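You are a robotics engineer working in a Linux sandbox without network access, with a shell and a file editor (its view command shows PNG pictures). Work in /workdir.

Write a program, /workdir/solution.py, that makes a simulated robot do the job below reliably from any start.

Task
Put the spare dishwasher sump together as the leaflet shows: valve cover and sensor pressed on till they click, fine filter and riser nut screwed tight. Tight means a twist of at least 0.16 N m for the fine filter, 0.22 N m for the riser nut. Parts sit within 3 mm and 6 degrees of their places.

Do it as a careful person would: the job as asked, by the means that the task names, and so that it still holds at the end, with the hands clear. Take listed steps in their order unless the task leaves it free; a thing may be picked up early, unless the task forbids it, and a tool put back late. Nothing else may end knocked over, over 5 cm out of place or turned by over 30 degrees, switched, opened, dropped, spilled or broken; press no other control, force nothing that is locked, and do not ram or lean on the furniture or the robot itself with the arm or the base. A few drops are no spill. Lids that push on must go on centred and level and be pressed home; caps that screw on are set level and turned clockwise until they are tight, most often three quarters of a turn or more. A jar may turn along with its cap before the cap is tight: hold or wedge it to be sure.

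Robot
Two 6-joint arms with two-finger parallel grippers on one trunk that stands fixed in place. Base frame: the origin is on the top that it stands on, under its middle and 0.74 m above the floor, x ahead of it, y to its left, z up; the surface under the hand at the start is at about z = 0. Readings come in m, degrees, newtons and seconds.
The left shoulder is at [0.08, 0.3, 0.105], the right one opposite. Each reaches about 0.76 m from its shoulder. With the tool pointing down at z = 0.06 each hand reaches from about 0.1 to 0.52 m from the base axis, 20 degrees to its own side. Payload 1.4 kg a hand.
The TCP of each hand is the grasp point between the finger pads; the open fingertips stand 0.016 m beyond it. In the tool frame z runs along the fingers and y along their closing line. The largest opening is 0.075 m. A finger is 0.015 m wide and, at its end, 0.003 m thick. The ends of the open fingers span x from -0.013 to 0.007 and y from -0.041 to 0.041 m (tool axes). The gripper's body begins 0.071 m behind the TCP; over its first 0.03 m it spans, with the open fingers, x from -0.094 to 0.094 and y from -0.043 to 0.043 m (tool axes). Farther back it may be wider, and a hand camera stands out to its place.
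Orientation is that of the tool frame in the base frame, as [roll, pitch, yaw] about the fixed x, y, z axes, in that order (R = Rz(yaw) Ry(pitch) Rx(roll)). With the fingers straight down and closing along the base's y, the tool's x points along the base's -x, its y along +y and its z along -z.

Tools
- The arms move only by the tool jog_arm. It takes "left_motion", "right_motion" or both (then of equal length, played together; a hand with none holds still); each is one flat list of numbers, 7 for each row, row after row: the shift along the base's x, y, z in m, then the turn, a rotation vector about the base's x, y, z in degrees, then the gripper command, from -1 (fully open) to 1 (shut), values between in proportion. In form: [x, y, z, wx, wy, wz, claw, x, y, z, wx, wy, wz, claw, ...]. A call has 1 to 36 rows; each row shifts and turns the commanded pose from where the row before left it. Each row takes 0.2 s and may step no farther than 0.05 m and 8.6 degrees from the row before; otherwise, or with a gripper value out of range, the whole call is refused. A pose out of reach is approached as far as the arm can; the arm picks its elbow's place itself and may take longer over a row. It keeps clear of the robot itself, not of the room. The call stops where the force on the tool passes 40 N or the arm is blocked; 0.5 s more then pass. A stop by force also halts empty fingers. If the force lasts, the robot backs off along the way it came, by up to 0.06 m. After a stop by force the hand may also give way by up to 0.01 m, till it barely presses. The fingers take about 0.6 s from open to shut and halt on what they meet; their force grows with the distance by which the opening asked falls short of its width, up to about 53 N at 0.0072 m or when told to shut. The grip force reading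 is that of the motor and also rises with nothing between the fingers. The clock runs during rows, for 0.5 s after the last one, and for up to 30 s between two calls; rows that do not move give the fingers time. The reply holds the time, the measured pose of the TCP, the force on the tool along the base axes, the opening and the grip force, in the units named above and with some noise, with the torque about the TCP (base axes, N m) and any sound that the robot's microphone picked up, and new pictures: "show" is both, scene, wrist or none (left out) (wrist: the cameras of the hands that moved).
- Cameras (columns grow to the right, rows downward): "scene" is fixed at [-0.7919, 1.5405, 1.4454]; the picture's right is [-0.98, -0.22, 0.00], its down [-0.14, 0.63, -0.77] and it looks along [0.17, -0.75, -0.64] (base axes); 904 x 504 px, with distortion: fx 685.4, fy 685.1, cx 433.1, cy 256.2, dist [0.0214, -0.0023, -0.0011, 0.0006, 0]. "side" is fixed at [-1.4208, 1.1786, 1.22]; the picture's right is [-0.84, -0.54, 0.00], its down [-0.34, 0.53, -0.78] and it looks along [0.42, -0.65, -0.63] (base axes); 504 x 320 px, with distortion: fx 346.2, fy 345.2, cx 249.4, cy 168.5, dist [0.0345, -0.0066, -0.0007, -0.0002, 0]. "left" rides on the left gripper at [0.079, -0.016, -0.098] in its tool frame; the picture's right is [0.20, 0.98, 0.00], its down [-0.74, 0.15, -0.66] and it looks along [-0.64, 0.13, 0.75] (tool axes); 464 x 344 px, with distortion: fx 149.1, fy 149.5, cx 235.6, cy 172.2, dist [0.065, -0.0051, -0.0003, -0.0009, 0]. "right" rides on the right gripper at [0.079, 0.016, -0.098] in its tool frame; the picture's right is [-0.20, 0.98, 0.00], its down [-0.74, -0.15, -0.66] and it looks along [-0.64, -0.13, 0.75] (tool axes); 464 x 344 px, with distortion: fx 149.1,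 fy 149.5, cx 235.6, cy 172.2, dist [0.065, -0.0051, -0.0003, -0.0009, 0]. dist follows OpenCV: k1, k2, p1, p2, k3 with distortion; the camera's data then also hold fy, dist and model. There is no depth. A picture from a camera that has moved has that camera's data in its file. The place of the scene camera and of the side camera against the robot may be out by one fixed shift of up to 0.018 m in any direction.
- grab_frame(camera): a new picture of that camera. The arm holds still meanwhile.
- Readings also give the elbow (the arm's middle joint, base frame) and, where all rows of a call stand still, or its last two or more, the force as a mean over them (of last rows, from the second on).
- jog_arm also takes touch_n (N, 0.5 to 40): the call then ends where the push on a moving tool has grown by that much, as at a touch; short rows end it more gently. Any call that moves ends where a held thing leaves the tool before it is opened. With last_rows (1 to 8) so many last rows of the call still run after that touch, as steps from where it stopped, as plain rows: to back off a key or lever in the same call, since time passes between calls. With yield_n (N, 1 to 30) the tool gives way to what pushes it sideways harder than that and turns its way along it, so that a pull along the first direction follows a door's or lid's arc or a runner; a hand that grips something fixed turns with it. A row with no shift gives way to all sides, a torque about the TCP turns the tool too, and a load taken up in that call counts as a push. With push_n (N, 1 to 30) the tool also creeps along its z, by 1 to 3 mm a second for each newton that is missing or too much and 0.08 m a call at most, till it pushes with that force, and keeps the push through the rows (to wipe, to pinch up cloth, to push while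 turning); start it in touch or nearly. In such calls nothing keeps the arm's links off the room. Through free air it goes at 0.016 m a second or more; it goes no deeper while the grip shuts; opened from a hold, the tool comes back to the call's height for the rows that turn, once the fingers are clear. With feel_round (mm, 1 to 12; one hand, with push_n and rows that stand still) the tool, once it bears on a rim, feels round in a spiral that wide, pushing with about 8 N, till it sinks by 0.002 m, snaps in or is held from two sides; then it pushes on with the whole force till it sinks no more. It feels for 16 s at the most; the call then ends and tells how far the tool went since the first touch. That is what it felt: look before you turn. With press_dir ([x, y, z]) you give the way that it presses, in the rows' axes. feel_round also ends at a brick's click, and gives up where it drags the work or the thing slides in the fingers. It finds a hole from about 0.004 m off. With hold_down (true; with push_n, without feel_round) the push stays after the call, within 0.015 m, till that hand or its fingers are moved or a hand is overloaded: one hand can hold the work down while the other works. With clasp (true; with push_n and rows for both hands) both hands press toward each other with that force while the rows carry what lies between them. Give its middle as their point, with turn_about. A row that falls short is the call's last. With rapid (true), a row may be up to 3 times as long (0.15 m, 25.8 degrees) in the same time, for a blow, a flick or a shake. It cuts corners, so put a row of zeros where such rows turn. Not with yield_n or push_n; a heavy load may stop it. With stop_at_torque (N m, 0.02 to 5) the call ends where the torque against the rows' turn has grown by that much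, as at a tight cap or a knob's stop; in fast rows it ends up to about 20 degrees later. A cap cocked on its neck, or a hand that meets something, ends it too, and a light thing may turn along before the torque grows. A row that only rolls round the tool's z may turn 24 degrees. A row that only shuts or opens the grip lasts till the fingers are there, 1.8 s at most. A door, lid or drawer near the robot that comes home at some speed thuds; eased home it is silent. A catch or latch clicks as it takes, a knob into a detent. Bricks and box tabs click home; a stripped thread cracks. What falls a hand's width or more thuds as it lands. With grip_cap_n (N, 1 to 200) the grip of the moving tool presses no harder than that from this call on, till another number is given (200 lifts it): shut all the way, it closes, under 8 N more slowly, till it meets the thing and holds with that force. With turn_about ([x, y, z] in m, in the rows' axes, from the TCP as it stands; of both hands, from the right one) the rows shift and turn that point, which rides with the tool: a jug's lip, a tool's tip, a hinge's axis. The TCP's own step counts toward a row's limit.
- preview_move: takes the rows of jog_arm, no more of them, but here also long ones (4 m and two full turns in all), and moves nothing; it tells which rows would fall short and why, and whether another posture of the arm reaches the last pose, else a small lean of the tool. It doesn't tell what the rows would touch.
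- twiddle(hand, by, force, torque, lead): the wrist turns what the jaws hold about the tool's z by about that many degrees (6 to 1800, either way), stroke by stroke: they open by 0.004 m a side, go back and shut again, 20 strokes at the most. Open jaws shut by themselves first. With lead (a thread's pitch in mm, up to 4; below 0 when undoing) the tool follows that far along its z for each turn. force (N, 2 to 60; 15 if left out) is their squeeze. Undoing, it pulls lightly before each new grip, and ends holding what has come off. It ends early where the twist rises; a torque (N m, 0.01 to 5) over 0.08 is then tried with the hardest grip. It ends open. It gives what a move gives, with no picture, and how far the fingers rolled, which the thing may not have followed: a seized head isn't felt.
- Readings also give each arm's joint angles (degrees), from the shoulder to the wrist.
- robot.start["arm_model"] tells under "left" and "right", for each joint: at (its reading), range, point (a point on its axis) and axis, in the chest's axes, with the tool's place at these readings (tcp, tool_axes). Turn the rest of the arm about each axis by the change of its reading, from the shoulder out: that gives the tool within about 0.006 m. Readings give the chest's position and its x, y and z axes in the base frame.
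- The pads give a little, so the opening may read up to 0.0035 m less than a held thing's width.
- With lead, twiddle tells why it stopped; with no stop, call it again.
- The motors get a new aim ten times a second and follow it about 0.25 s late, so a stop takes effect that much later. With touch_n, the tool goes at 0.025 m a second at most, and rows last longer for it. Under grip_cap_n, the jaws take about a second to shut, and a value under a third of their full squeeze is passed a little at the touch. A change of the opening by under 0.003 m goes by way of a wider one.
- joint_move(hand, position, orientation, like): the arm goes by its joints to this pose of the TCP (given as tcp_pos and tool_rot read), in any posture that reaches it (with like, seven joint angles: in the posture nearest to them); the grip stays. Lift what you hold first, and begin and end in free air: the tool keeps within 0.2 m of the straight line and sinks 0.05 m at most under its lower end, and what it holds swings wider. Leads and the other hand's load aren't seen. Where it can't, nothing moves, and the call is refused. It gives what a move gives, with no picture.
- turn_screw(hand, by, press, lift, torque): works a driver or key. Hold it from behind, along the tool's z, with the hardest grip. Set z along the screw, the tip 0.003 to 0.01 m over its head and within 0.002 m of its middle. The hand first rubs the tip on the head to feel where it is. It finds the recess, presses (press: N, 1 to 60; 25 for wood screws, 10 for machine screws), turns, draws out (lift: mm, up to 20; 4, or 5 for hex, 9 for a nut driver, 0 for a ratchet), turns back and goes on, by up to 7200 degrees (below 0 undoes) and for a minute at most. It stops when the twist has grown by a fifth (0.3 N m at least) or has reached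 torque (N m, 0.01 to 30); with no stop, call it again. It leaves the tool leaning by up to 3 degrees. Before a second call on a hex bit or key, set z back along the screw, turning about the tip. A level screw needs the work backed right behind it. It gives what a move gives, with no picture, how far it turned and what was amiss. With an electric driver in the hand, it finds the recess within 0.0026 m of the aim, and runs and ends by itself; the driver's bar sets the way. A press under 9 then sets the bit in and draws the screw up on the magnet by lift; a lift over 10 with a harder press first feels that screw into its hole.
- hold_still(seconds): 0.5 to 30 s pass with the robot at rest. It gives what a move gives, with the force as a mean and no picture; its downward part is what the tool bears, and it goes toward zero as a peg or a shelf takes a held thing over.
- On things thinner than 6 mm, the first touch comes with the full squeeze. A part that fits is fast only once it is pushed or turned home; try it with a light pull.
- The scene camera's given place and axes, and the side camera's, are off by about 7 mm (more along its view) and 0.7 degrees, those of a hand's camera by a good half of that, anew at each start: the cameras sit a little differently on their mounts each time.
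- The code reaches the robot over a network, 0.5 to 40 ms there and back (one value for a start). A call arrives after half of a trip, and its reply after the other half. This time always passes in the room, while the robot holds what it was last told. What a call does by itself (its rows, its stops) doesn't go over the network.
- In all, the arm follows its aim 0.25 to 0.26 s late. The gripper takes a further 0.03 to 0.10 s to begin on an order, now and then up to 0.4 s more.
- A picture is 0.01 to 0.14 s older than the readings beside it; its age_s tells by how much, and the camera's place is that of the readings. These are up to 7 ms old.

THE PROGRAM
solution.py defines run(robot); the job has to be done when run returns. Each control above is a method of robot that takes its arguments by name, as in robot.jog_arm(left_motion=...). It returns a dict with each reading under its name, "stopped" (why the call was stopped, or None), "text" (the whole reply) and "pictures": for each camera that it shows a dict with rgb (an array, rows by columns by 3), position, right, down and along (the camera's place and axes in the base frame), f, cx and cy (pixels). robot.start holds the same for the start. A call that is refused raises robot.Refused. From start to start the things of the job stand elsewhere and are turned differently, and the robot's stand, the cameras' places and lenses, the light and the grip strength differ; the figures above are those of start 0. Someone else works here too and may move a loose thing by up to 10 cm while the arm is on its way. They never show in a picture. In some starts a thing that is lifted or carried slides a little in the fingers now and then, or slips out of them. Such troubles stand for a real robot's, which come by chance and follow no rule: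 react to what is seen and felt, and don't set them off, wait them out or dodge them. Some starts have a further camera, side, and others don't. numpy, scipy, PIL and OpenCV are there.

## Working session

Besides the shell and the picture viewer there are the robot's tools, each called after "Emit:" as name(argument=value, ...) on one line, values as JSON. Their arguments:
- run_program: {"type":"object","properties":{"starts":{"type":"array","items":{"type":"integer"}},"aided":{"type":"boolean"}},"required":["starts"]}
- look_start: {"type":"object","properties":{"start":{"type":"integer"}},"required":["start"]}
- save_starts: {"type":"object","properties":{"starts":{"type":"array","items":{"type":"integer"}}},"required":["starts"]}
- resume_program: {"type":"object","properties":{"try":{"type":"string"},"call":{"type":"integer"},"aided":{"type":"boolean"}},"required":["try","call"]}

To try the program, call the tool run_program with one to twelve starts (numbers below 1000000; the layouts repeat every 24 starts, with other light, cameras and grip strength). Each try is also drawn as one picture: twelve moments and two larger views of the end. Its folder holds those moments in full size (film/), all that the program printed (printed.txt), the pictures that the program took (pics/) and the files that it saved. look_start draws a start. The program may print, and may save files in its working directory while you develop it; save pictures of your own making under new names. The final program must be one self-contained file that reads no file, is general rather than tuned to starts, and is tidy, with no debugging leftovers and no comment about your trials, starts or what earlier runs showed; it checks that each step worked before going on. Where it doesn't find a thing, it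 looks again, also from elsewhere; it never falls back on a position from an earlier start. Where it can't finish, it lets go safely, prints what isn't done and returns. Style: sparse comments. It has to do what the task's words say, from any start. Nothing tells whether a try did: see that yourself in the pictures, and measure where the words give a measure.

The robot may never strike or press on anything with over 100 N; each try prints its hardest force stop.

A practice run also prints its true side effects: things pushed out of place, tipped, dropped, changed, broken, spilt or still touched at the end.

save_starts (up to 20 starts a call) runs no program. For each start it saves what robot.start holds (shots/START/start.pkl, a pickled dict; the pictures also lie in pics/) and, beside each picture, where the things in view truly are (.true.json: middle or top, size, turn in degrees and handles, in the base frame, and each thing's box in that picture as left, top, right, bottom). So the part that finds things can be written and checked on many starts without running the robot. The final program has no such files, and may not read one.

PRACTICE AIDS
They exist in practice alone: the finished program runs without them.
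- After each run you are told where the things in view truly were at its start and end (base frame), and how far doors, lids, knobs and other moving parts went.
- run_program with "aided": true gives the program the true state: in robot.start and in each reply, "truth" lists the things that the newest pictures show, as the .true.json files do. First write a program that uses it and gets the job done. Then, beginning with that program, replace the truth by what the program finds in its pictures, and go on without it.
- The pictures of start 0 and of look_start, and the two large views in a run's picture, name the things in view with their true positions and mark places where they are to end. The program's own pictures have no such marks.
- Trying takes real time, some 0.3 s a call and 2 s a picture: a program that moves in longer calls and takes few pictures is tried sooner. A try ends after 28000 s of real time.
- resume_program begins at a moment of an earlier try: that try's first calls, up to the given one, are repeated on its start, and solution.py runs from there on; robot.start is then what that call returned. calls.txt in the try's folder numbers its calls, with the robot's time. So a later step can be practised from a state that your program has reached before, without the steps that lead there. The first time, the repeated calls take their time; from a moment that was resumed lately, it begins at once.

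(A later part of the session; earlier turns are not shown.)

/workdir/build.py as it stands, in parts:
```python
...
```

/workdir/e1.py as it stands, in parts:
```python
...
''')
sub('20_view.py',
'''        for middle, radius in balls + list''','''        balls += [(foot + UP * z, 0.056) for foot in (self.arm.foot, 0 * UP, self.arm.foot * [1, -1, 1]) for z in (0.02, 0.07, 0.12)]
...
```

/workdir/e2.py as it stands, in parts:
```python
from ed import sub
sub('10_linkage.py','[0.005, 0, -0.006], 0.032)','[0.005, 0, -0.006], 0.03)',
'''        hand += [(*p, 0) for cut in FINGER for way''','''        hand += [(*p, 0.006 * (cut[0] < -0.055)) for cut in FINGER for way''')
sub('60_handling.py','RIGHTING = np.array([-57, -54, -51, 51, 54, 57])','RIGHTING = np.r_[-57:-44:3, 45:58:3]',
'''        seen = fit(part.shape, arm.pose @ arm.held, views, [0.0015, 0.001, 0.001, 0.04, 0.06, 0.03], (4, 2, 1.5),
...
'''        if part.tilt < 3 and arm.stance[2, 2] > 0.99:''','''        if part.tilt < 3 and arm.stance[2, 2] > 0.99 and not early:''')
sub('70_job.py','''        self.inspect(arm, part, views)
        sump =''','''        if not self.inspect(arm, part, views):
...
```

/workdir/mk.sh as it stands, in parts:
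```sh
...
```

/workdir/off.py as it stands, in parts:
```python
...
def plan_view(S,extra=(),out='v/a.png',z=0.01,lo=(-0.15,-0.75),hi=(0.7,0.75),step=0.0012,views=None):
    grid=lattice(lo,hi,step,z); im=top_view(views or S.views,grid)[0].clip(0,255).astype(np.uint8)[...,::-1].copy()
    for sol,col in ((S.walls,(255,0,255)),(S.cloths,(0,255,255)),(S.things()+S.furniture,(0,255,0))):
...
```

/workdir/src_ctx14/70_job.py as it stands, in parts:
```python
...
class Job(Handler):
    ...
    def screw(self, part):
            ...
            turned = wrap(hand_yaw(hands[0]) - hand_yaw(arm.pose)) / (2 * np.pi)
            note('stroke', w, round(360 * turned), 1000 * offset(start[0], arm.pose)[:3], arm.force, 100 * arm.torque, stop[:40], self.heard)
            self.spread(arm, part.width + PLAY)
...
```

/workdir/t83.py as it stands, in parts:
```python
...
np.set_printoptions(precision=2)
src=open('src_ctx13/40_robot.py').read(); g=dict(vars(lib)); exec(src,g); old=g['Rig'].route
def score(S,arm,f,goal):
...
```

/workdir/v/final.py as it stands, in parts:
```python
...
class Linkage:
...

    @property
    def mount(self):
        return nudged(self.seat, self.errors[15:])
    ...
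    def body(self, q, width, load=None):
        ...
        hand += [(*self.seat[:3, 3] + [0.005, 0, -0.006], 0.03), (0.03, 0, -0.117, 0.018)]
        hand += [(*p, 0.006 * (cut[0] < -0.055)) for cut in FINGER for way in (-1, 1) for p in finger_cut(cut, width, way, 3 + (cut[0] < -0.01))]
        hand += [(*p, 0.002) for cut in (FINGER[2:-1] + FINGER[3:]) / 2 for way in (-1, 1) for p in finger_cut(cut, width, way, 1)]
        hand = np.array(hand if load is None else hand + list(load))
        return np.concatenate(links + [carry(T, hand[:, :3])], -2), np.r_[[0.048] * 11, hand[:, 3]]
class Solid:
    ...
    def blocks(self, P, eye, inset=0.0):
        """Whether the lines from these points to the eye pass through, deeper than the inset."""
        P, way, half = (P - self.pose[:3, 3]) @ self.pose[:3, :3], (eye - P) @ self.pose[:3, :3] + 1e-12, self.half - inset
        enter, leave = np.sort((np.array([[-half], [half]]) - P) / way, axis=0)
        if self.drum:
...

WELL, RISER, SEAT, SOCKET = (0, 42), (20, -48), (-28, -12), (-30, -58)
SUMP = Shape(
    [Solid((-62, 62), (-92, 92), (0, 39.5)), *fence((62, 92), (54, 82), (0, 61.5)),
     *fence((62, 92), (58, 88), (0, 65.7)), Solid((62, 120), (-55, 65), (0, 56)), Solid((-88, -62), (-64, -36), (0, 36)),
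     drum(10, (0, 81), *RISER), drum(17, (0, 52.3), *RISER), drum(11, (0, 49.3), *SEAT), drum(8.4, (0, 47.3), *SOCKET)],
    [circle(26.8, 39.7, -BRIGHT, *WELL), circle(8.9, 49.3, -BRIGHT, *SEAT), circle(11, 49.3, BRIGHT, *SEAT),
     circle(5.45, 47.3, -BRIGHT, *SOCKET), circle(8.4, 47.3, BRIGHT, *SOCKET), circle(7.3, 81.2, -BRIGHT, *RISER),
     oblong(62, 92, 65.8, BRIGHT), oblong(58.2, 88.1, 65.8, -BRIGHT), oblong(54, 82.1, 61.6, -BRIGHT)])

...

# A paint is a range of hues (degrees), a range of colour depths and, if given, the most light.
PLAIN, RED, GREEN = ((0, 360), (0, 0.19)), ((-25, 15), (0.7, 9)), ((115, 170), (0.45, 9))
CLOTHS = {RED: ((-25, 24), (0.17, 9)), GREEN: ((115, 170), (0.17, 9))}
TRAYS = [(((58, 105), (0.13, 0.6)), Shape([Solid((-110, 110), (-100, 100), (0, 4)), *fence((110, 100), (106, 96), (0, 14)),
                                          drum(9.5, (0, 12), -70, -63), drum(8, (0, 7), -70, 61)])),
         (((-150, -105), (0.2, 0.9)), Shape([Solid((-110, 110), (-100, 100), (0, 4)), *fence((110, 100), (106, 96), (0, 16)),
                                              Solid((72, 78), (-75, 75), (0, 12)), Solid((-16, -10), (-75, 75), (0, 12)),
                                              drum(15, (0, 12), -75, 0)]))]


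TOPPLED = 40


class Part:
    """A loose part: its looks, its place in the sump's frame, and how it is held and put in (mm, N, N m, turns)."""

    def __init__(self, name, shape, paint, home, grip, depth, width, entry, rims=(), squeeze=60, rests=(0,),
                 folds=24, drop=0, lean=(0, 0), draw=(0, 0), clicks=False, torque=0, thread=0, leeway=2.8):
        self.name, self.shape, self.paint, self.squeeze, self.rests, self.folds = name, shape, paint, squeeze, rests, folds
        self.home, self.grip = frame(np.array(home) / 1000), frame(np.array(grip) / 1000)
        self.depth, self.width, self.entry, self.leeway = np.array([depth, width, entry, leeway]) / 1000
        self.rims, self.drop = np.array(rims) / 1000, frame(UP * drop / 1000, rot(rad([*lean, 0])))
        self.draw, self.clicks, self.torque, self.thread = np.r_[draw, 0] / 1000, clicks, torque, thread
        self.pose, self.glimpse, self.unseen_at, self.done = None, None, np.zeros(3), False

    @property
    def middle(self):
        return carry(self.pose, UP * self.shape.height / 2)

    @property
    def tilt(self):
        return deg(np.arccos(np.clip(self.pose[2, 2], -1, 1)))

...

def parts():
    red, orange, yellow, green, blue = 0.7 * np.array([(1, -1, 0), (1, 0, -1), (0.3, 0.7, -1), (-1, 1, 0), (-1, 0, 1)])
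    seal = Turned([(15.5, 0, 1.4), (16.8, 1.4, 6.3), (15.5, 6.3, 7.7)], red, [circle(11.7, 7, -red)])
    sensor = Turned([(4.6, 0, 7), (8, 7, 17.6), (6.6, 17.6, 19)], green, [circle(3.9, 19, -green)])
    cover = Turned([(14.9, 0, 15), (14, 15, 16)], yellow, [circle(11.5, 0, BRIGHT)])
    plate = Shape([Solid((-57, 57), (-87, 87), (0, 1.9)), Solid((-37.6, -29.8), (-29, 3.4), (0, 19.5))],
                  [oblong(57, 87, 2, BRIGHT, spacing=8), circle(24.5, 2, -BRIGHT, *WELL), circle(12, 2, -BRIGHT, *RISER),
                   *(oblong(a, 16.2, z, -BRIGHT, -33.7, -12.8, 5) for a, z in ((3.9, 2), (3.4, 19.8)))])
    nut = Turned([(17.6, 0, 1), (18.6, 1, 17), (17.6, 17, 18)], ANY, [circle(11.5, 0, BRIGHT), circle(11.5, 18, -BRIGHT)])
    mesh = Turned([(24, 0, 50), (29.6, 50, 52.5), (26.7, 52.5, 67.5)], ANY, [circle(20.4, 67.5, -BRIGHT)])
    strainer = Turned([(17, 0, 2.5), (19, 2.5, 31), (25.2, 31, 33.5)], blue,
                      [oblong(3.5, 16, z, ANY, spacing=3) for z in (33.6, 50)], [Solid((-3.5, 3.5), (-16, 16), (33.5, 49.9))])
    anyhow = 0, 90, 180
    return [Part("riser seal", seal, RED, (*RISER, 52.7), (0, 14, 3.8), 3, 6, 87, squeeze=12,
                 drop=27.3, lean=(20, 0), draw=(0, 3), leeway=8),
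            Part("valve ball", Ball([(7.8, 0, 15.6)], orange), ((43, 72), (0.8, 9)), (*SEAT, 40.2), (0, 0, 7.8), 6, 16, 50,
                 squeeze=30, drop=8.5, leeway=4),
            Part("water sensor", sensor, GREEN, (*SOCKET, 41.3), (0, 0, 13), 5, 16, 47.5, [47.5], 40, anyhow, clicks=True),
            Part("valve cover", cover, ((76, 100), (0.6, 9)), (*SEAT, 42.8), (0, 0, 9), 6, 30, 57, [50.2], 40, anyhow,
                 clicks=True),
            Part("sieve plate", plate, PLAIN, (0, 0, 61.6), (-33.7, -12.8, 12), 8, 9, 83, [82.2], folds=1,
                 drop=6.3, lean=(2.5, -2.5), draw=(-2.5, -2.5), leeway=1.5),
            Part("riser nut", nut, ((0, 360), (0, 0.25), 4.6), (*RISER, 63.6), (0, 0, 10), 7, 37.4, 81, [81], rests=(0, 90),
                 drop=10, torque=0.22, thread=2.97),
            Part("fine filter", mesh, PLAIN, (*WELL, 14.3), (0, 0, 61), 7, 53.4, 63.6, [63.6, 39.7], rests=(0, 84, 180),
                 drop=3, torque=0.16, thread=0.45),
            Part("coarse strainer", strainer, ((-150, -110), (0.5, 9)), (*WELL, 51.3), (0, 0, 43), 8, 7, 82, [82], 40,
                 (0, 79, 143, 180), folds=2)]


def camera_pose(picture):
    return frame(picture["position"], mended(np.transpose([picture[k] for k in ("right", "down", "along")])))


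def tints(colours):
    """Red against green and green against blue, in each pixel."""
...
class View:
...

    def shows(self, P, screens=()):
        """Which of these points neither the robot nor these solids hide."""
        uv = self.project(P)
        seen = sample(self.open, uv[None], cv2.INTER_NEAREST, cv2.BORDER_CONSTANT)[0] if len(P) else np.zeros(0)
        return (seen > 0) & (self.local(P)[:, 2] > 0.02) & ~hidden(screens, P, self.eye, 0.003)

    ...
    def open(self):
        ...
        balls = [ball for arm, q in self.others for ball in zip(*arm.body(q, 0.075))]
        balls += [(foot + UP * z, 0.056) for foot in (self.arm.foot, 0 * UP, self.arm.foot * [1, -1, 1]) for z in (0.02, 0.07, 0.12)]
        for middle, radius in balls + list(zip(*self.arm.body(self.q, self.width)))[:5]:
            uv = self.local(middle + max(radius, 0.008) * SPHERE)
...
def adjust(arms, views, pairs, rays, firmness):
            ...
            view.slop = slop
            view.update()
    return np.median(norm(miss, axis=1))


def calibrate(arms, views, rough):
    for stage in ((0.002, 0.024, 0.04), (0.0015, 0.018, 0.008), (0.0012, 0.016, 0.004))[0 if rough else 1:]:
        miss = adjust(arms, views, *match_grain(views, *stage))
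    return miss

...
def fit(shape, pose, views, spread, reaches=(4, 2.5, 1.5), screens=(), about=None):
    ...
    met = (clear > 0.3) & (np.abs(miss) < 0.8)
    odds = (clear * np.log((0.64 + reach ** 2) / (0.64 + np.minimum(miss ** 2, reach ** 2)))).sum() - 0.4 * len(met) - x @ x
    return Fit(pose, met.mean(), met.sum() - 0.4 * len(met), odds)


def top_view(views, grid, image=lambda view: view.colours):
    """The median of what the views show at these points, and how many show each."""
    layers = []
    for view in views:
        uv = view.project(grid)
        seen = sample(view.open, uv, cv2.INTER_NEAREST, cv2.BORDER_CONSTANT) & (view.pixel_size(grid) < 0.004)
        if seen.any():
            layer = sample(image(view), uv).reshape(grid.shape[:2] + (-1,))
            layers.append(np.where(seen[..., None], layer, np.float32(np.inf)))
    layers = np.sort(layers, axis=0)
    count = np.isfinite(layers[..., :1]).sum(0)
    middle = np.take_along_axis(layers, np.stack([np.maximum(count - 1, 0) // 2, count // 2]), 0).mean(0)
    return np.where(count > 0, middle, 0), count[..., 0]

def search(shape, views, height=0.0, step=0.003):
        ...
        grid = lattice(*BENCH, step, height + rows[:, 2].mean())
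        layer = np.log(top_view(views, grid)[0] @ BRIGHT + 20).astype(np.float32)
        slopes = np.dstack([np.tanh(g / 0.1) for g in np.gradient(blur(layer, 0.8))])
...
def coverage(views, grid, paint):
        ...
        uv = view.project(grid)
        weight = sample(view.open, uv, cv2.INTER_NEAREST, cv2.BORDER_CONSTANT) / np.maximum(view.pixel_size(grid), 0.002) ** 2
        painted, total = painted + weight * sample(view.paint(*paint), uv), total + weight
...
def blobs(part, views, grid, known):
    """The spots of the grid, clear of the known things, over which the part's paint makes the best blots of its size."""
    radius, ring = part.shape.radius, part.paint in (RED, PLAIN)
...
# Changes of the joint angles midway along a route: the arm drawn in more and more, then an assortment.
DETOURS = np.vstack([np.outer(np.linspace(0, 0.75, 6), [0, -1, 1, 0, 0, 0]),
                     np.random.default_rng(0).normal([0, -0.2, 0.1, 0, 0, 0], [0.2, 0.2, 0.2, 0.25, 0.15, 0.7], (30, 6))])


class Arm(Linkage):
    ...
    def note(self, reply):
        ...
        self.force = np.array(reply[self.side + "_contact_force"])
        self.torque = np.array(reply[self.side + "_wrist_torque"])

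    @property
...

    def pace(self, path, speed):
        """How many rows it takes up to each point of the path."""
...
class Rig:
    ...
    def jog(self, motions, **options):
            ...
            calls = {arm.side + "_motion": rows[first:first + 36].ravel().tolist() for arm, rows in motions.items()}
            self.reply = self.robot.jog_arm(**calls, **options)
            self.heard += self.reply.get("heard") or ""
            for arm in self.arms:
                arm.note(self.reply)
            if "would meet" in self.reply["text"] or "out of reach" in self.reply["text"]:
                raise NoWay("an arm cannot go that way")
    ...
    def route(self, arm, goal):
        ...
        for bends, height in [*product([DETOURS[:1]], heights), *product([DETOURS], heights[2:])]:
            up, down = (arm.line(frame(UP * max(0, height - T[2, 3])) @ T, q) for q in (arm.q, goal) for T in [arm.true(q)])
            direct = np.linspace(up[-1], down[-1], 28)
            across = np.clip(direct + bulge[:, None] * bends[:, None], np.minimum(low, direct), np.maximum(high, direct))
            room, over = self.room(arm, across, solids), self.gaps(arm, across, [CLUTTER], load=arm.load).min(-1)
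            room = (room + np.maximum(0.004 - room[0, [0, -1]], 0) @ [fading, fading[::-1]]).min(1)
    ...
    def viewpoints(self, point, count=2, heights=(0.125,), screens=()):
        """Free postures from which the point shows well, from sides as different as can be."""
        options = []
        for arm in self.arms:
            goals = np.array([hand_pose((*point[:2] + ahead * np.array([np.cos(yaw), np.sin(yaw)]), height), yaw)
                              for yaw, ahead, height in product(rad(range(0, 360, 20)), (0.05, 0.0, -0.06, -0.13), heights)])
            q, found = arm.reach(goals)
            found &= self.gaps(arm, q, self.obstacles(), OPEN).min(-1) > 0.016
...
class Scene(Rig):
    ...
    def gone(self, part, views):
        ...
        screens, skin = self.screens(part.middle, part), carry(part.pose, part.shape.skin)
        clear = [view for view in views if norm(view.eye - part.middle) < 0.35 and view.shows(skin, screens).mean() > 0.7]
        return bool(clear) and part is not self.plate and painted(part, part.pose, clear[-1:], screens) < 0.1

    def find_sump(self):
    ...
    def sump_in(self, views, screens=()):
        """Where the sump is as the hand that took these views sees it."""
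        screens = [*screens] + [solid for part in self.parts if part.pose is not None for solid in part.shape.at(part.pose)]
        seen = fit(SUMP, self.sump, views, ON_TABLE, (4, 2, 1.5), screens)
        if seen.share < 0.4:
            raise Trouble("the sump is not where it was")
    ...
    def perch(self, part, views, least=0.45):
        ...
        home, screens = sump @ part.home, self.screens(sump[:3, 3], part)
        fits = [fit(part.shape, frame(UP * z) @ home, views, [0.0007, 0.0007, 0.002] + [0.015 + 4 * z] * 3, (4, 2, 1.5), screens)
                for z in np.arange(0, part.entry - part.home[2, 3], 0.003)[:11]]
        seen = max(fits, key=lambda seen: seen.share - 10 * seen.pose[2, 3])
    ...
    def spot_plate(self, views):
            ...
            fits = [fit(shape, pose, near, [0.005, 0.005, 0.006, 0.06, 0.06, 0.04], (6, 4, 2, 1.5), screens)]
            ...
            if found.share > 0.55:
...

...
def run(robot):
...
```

```bash
cd /workdir && python3 final.py v/before.py && python3 - <<'E'
from ed import sub
sub('10_linkage.py','''        hand += [(*p, 0.006 * (cut[0] < -0.055)) for cut in FINGER for way in (-1, 1) for p in finger_cut(cut, width, way, 3 + (cut[0] < -0.01))]
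        hand += [(*p, 0.002) for cut in (FINGER[2:-1] + FINGER[3:]) / 2 for way in (-1, 1) for p in finger_cut(cut, width, way, 1)]
''','''        for cut, way in product(FINGER, (-1, 1)):
            hand += [(*p, 0.006 * (cut[0] < -0.055)) for p in finger_cut(cut, width, way, 3 + (cut[0] < -0.01))]
        for cut, way in product((FINGER[2:-1] + FINGER[3:]) / 2, (-1, 1)):
            hand += [(*p, 0.002) for p in finger_cut(cut, width, way, 1)]
''')
sub('15_shapes.py','''        P, way, half = (P - self.pose[:3, 3]) @ self.pose[:3, :3], (eye - P) @ self.pose[:3, :3] + 1e-12, self.half - inset
''','''        R, half = self.pose[:3, :3], self.half - inset
        P, way = (P - self.pose[:3, 3]) @ R, (eye - P) @ R + 1e-12
''','''    [Solid((-62, 62), (-92, 92), (0, 39.5)), *fence((62, 92), (54, 82), (0, 61.5)),
     *fence((62, 92), (58, 88), (0, 65.7)), Solid((62, 120), (-55, 65), (0, 56)), Solid((-88, -62), (-64, -36), (0, 36)),
     drum(10, (0, 81), *RISER), drum(17, (0, 52.3), *RISER), drum(11, (0, 49.3), *SEAT), drum(8.4, (0, 47.3), *SOCKET)],
''','''    [Solid((-62, 62), (-92, 92), (0, 39.5)),
     *fence((62, 92), (54, 82), (0, 61.5)), *fence((62, 92), (58, 88), (0, 65.7)),
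     Solid((62, 120), (-55, 65), (0, 56)), Solid((-88, -62), (-64, -36), (0, 36)),
     drum(10, (0, 81), *RISER), drum(17, (0, 52.3), *RISER),
     drum(11, (0, 49.3), *SEAT), drum(8.4, (0, 47.3), *SOCKET)],
''','''WELL, RISER, SEAT, SOCKET =''','''# The sump's frame lies under the middle of its tub, x toward the motor, y along its long side (mm).
WELL, RISER, SEAT, SOCKET =''')
t=open('src/17_parts.py').read()
a=t.index('# A paint is'); b=t.index('class Part:'); c=t.index('    @property\n    def middle'); d=t.index('def parts():')
t='''# A paint is a range of hues (degrees), a range of colour depths and, if given, the most light.
PLAIN, BLACK = ((0, 360), (0, 0.19)), ((0, 360), (0, 0.25), 4.6)
RED, ORANGE, YELLOW = ((-25, 15), (0.7, 9)), ((43, 72), (0.8, 9)), ((76, 100), (0.6, 9))
GREEN, BLUE = ((115, 170), (0.45, 9)), ((-150, -110), (0.5, 9))
CLOTHS = {RED: ((-25, 24), (0.17, 9)), GREEN: ((115, 170), (0.17, 9))}
TRAY_FLOOR = Solid((-110, 110), (-100, 100), (0, 4))
BEIGE_TRAY = Shape([TRAY_FLOOR, *fence((110, 100), (106, 96), (0, 14)),
                    drum(9.5, (0, 12), -70, -63), drum(8, (0, 7), -70, 61)])
BLUE_TRAY = Shape([TRAY_FLOOR, *fence((110, 100), (106, 96), (0, 16)), drum(15, (0, 12), -75, 0),
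                   Solid((72, 78), (-75, 75), (0, 12)), Solid((-16, -10), (-75, 75), (0, 12))])
TRAYS = [(((58, 105), (0.13, 0.6)), BEIGE_TRAY), (((-150, -105), (0.2, 0.9)), BLUE_TRAY)]
TOPPLED = 40


class Part:
    """A loose part: its looks, its place in the sump's frame, and how it is held and put in (mm, N, N m, turns).

    It clears the sump at the height entry, goes past each of the rims, and is let go drop above its place,
    leaning by lean and drawn aside by draw. It has folds like sides, and can lie tilted by any of the rests.
    """

    def __init__(self, name, shape, paint, home, grip, depth, width, entry, rims=(), squeeze=60, rests=(0,),
                 folds=24, drop=0, lean=(0, 0), draw=(0, 0), clicks=False, torque=0, thread=0, leeway=2.8):
        self.name, self.shape, self.paint, self.rests, self.folds = name, shape, paint, rests, folds
        self.home, self.grip = frame(np.array(home) / 1000), frame(np.array(grip) / 1000)
        self.depth, self.width, self.entry, self.leeway = np.array([depth, width, entry, leeway]) / 1000
        self.rims, self.draw = np.array(rims) / 1000, np.r_[draw, 0] / 1000
        self.drop = frame(UP * drop / 1000, rot(rad([*lean, 0])))
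        self.squeeze, self.clicks, self.torque, self.thread = squeeze, clicks, torque, thread
        self.pose, self.glimpse, self.unseen_at, self.done = None, None, np.zeros(3), False

'''+t[c:d]+'''def parts():
    """The parts in the leaflet's order."""
    red, orange, yellow = 0.7 * np.array([(1, -1, 0), (1, 0, -1), (0.3, 0.7, -1)])
    green, blue = 0.7 * np.array([(-1, 1, 0), (-1, 0, 1)])
    seal = Turned([(15.5, 0, 1.4), (16.8, 1.4, 6.3), (15.5, 6.3, 7.7)], red, [circle(11.7, 7, -red)])
    ball = Ball([(7.8, 0, 15.6)], orange)
    sensor = Turned([(4.6, 0, 7), (8, 7, 17.6), (6.6, 17.6, 19)], green, [circle(3.9, 19, -green)])
    cover = Turned([(14.9, 0, 15), (14, 15, 16)], yellow, [circle(11.5, 0, BRIGHT)])
    plate = Shape([Solid((-57, 57), (-87, 87), (0, 1.9)), Solid((-37.6, -29.8), (-29, 3.4), (0, 19.5))],
                  [oblong(57, 87, 2, BRIGHT, spacing=8),
                   circle(24.5, 2, -BRIGHT, *WELL), circle(12, 2, -BRIGHT, *RISER),
                   *(oblong(a, 16.2, z, -BRIGHT, -33.7, -12.8, 5) for a, z in ((3.9, 2), (3.4, 19.8)))])
    nut = Turned([(17.6, 0, 1), (18.6, 1, 17), (17.6, 17, 18)], ANY,
                 [circle(11.5, 0, BRIGHT), circle(11.5, 18, -BRIGHT)])
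    mesh = Turned([(24, 0, 50), (29.6, 50, 52.5), (26.7, 52.5, 67.5)], ANY, [circle(20.4, 67.5, -BRIGHT)])
    strainer = Turned([(17, 0, 2.5), (19, 2.5, 31), (25.2, 31, 33.5)], blue,
                      [oblong(3.5, 16, z, ANY, spacing=3) for z in (33.6, 50)],
                      [Solid((-3.5, 3.5), (-16, 16), (33.5, 49.9))])
    return [Part("riser seal", seal, RED, home=(*RISER, 52.7), grip=(0, 14, 3.8), depth=3, width=6, entry=87,
                 squeeze=12, drop=27.3, lean=(20, 0), draw=(0, 3), leeway=8),
            Part("valve ball", ball, ORANGE, home=(*SEAT, 40.2), grip=(0, 0, 7.8), depth=6, width=16, entry=50,
                 squeeze=30, drop=8.5, leeway=4),
            Part("water sensor", sensor, GREEN, home=(*SOCKET, 41.3), grip=(0, 0, 13), depth=5, width=16, entry=47.5,
                 rims=[47.5], squeeze=40, rests=(0, 90, 180), clicks=True),
            Part("valve cover", cover, YELLOW, home=(*SEAT, 42.8), grip=(0, 0, 9), depth=6, width=30, entry=57,
                 rims=[50.2], squeeze=40, rests=(0, 90, 180), clicks=True),
            Part("sieve plate", plate, PLAIN, home=(0, 0, 61.6), grip=(-33.7, -12.8, 12), depth=8, width=9, entry=83,
                 rims=[82.2], folds=1, drop=6.3, lean=(2.5, -2.5), draw=(-2.5, -2.5), leeway=1.5),
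            Part("riser nut", nut, BLACK, home=(*RISER, 63.6), grip=(0, 0, 10), depth=7, width=37.4, entry=81,
                 rims=[81], rests=(0, 90), drop=10, torque=0.22, thread=2.97),
            Part("fine filter", mesh, PLAIN, home=(*WELL, 14.3), grip=(0, 0, 61), depth=7, width=53.4, entry=63.6,
                 rims=[63.6, 39.7], rests=(0, 84, 180), drop=3, torque=0.16, thread=0.45),
            Part("coarse strainer", strainer, BLUE, home=(*WELL, 51.3), grip=(0, 0, 43), depth=8, width=7, entry=82,
                 rims=[82], squeeze=40, rests=(0, 79, 143, 180), folds=2)]
'''
open('src/17_parts.py','w').write(t)
sub('20_view.py','''        balls += [(foot + UP * z, 0.056) for foot in (self.arm.foot, 0 * UP, self.arm.foot * [1, -1, 1]) for z in (0.02, 0.07, 0.12)]
''','''        feet = self.arm.foot, 0 * UP, self.arm.foot * [1, -1, 1]
        balls += [(foot + UP * z, 0.056) for foot in feet for z in (0.02, 0.07, 0.12)]
''','''    def shows(self, P, screens=()):
        """Which of these points neither the robot nor these solids hide."""
        uv = self.project(P)
        seen = sample(self.open, uv[None], cv2.INTER_NEAREST, cv2.BORDER_CONSTANT)[0] if len(P) else np.zeros(0)
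''','''    def free(self, uv):
        return sample(self.open, uv, cv2.INTER_NEAREST, cv2.BORDER_CONSTANT)

    def shows(self, P, screens=()):
        """Which of these points neither the robot nor these solids hide."""
        seen = self.free(self.project(P)[None])[0] if len(P) else np.zeros(0)
''')
sub('30_calibrate.py','''            view.update()
    return np.median(norm(miss, axis=1))
''','''            view.update()
''','''        miss = adjust(arms, views, *match_grain(views, *stage))
    return miss''','''        adjust(arms, views, *match_grain(views, *stage))''')
sub('35_fit.py','''    odds = (clear * np.log((0.64 + reach ** 2) / (0.64 + np.minimum(miss ** 2, reach ** 2)))).sum() - 0.4 * len(met) - x @ x
    return Fit(pose, met.mean(), met.sum() - 0.4 * len(met), odds)
''','''    odds = clear @ np.log((0.64 + reach ** 2) / (0.64 + np.minimum(miss ** 2, reach ** 2))) - x @ x
    return Fit(pose, met.mean(), met.sum() - 0.4 * len(met), odds - 0.4 * len(met))
''','''def top_view(views, grid, image=lambda view: view.colours):
    """The median of what the views show at these points, and how many show each."""
    layers = []
''','''def top_view(views, grid):
    """The median of what the views show at these points."""
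    layers = [np.full(grid.shape, np.inf, np.float32)]
''','''        seen = sample(view.open, uv, cv2.INTER_NEAREST, cv2.BORDER_CONSTANT) & (view.pixel_size(grid) < 0.004)
        if seen.any():
            layer = sample(image(view), uv).reshape(grid.shape[:2] + (-1,))
            layers.append(np.where(seen[..., None], layer, np.float32(np.inf)))
''','''        seen = view.free(uv) & (view.pixel_size(grid) < 0.004)
        if seen.any():
            layers.append(np.where(seen[..., None], sample(view.colours, uv), np.float32(np.inf)))
''','''    return np.where(count > 0, middle, 0), count[..., 0]''','''    return np.where(count > 0, middle, 0)''','top_view(views, grid)[0] @ BRIGHT','top_view(views, grid) @ BRIGHT')
sub('36_find.py','sample(view.open, uv, cv2.INTER_NEAREST, cv2.BORDER_CONSTANT) / np','view.free(uv) / np',
'''"""The spots of the grid, clear of the known things, over which the part's paint makes the best blots of its size."""''','''"""The spots of the grid, clear of the known things, where the part's paint makes the best blots of its size."""''')
sub('40_robot.py','''DETOURS = np.vstack([np.outer(np.linspace(0, 0.75, 6), [0, -1, 1, 0, 0, 0]),
                     np.random.default_rng(0).normal([0, -0.2, 0.1, 0, 0, 0], [0.2, 0.2, 0.2, 0.25, 0.15, 0.7], (30, 6))])
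''','''DETOURS = np.vstack([
    np.outer(np.linspace(0, 0.75, 6), [0, -1, 1, 0, 0, 0]),
    np.random.default_rng(0).normal([0, -0.2, 0.1, 0, 0, 0], [0.2, 0.2, 0.2, 0.25, 0.15, 0.7], (30, 6))])
''','''        self.torque = np.array(reply[self.side + "_wrist_torque"])
''','','''            up, down = (arm.line(frame(UP * max(0, height - T[2, 3])) @ T, q) for q in (arm.q, goal) for T in [arm.true(q)])
            direct = np.linspace(up[-1], down[-1], 28)
            across = np.clip(direct + bulge[:, None] * bends[:, None], np.minimum(low, direct), np.maximum(high, direct))
''','''            up, down = arm.climb(arm.q, height), arm.climb(goal, height)
            direct = np.linspace(up[-1], down[-1], 28)
            across = (direct + bulge[:, None] * bends[:, None]).clip(np.minimum(low, direct), np.maximum(high, direct))
''','''    def pace(self, path, speed):''','''    def climb(self, q, height):
        start = self.true(q)
        return self.line(frame(UP * max(0, height - start[2, 3])) @ start, q)

    def pace(self, path, speed):''','''        options = []
        for arm in self.arms:
            goals = np.array([hand_pose((*point[:2] + ahead * np.array([np.cos(yaw), np.sin(yaw)]), height), yaw)
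                              for yaw, ahead, height in product(rad(range(0, 360, 20)), (0.05, 0.0, -0.06, -0.13), heights)])
''','''        options, places = [], product(rad(range(0, 360, 20)), (0.05, 0.0, -0.06, -0.13), heights)
        goals = np.array([hand_pose((*point[:2] + ahead * np.array([np.cos(yaw), np.sin(yaw)]), height), yaw)
                          for yaw, ahead, height in places])
        for arm in self.arms:
''','''            self.reply = self.robot.jog_arm(**calls, **options)
''','''            try:
                self.reply = self.robot.jog_arm(**calls, **options)
            except self.robot.Refused as refusal:
                raise NoWay(f"a move was refused: {refusal}") from refusal
''')
sub('50_scene.py','''        clear = [view for view in views if norm(view.eye - part.middle) < 0.35 and view.shows(skin, screens).mean() > 0.7]
''','''        clear = [view for view in views
                 if norm(view.eye - part.middle) < 0.35 and view.shows(skin, screens).mean() > 0.7]
''','''        screens = [*screens] + [solid for part in self.parts if part.pose is not None for solid in part.shape.at(part.pose)]
        seen = fit(SUMP, self.sump, views, ON_TABLE, (4, 2, 1.5), screens)
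''','''        placed = [solid for part in self.parts if part.pose is not None for solid in part.shape.at(part.pose)]
        seen = fit(SUMP, self.sump, views, ON_TABLE, (4, 2, 1.5), [*screens, *placed])
''','''        fits = [fit(part.shape, frame(UP * z) @ home, views, [0.0007, 0.0007, 0.002] + [0.015 + 4 * z] * 3, (4, 2, 1.5), screens)
                for z in''','''        fits = [fit(part.shape, frame(UP * z) @ home, views, [0.0007, 0.0007, 0.002] + [0.015 + 4 * z] * 3,
                    (4, 2, 1.5), screens) for z in''','''            fits += [fit(shape, pose @ frame(R=rot(lean)), near, [0.01, 0.01, 0.01, 0.2, 0.2, 0.06], (10, 7, 5, 3, 2, 1.5), screens)
                     for lean in 0.35 * np.array([(1, 0, 0), (-1, 0, 0), (0, 1, 0), (0, -1, 0)]) if fits[0].share < 0.6]
''','''            for lean in ((20, 0, 0), (-20, 0, 0), (0, 20, 0), (0, -20, 0)) if fits[0].share < 0.6 else ():
                fits.append(fit(shape, pose @ frame(R=rot(rad(lean))), near, [0.01, 0.01, 0.01, 0.2, 0.2, 0.06],
                                (10, 7, 5, 3, 2, 1.5), screens))
''')
sub('60_handling.py','''            ways += [Way(cost[i, j], arm, holds[j], hands[i, j], q[i, j], opening) for j, i in enumerate(cost.argmin(0))]
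''','''            ways += [Way(cost[i, j], arm, holds[j], hands[i, j], q[i, j], opening)
                     for j, i in enumerate(cost.argmin(0))]
''','''        fits = [fit(part.shape, frame(-UP * slide) @ arm.pose @ arm.held, views, [0.0015, 0.001, 0.001, 0.04, 0.06, 0.03],
                    (4, 2, 1.5), about=arm.pose @ frame(UP * (TIP - part.depth))) for slide in (0, -0.003, 0.003, 0.006, 0.009)]
''','''        spread, pinch = [0.0015, 0.001, 0.001, 0.04, 0.06, 0.03], arm.pose @ frame(UP * (TIP - part.depth))
        fits = [fit(part.shape, frame(-UP * slide) @ arm.pose @ arm.held, views, spread, (4, 2, 1.5), about=pinch)
                for slide in (0, -0.003, 0.003, 0.006, 0.009)]
''','''            way = self.ways(part, poses, inv(arm.held)[None], HOVER, 2000 * lifts, arm.width + PLAY)[self.arms.index(arm)]
''','''            ways = self.ways(part, poses, inv(arm.held)[None], HOVER, 2000 * lifts, arm.width + PLAY)
            way = ways[self.arms.index(arm)]
''','''            holds = inv(part.pose) @ [hand_pose(tip, yaw, pitch) @ frame(UP * (0.004 - TIP)) for pitch in rad([0, -20, 20])]
''','''            tips = np.array([hand_pose(tip, yaw, pitch) for pitch in rad([0, -20, 20])])
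            holds = inv(part.pose) @ tips @ frame(UP * (0.004 - TIP))
''')
sub('70_job.py','except (Trouble, robot.Refused) as trouble:\n        print(f"Stopped','except Trouble as trouble:\n        print(f"Stopped','except (Trouble, robot.Refused) as trouble:','except Trouble as trouble:',', 100 * arm.torque','')
E
sed -i 's/top_view(views or S.views,grid)\[0\]/top_view(views or S.views,grid)/' off.py
python3 final.py v/final.py; awk 'length>120 {print FNR": "length": "$0}' v/final.py
python3 - <<'E'
import importlib.util,numpy as np,sys
def load(p):
    s=importlib.util.spec_from_file_location('m',p); m=importlib.util.module_from_spec(s); s.loader.exec_module(m); return m
A,B=load('v/before.py'),load('v/final.py')
for p,q in zip(A.parts(),B.parts()):
    for k in p.__dict__:
        a,b=getattr(p,k),getattr(q,k)
        if k=='shape': assert np.allclose(a.lines,b.lines) and np.allclose(a.skin,b.skin)
        else: assert np.array_equal(a,b) if isinstance(a,np.ndarray) else a==b,(p.name,k)
assert np.allclose(A.SUMP.skin,B.SUMP.skin)
for (p,s),(q,t) in zip(A.TRAYS,B.TRAYS): assert p==q and np.allclose(np.sort(s.skin,0),np.sort(t.skin,0))
print('same')
E
python3 t93.py | head -3; python3 t30.py 2 | cut -c1-200
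```

```text
1805 lines; longest 145 ; over 120: 31
1836 lines; longest 120 ; over 120: 0
same
19 {'name': 'sieve plate', 'centre': [0.32, 0.336, 0.049], 'size': [0.174, 0.114, 0.02], 'yaw': -85.0, 'tilt': 15, 'foot_top_z': [0.016, 0.082]}
first 0.016 [308. 336.  16.] 6.000000000000001 2.2
    [0 0] 0.6 92 [305.3 334.5  38.4] 15
2 seal:l0.8 ball:r0.9 sens:l0.5 cove:l0.7 plat:l+0.6 nut:r+1.3 filt:l0.3 stra:COV(r c1.4 o42 yaw95 p0 [-2. 30.] 4s)
```

```bash
cd /workdir
./mk.sh
```

```text
(no output)
```

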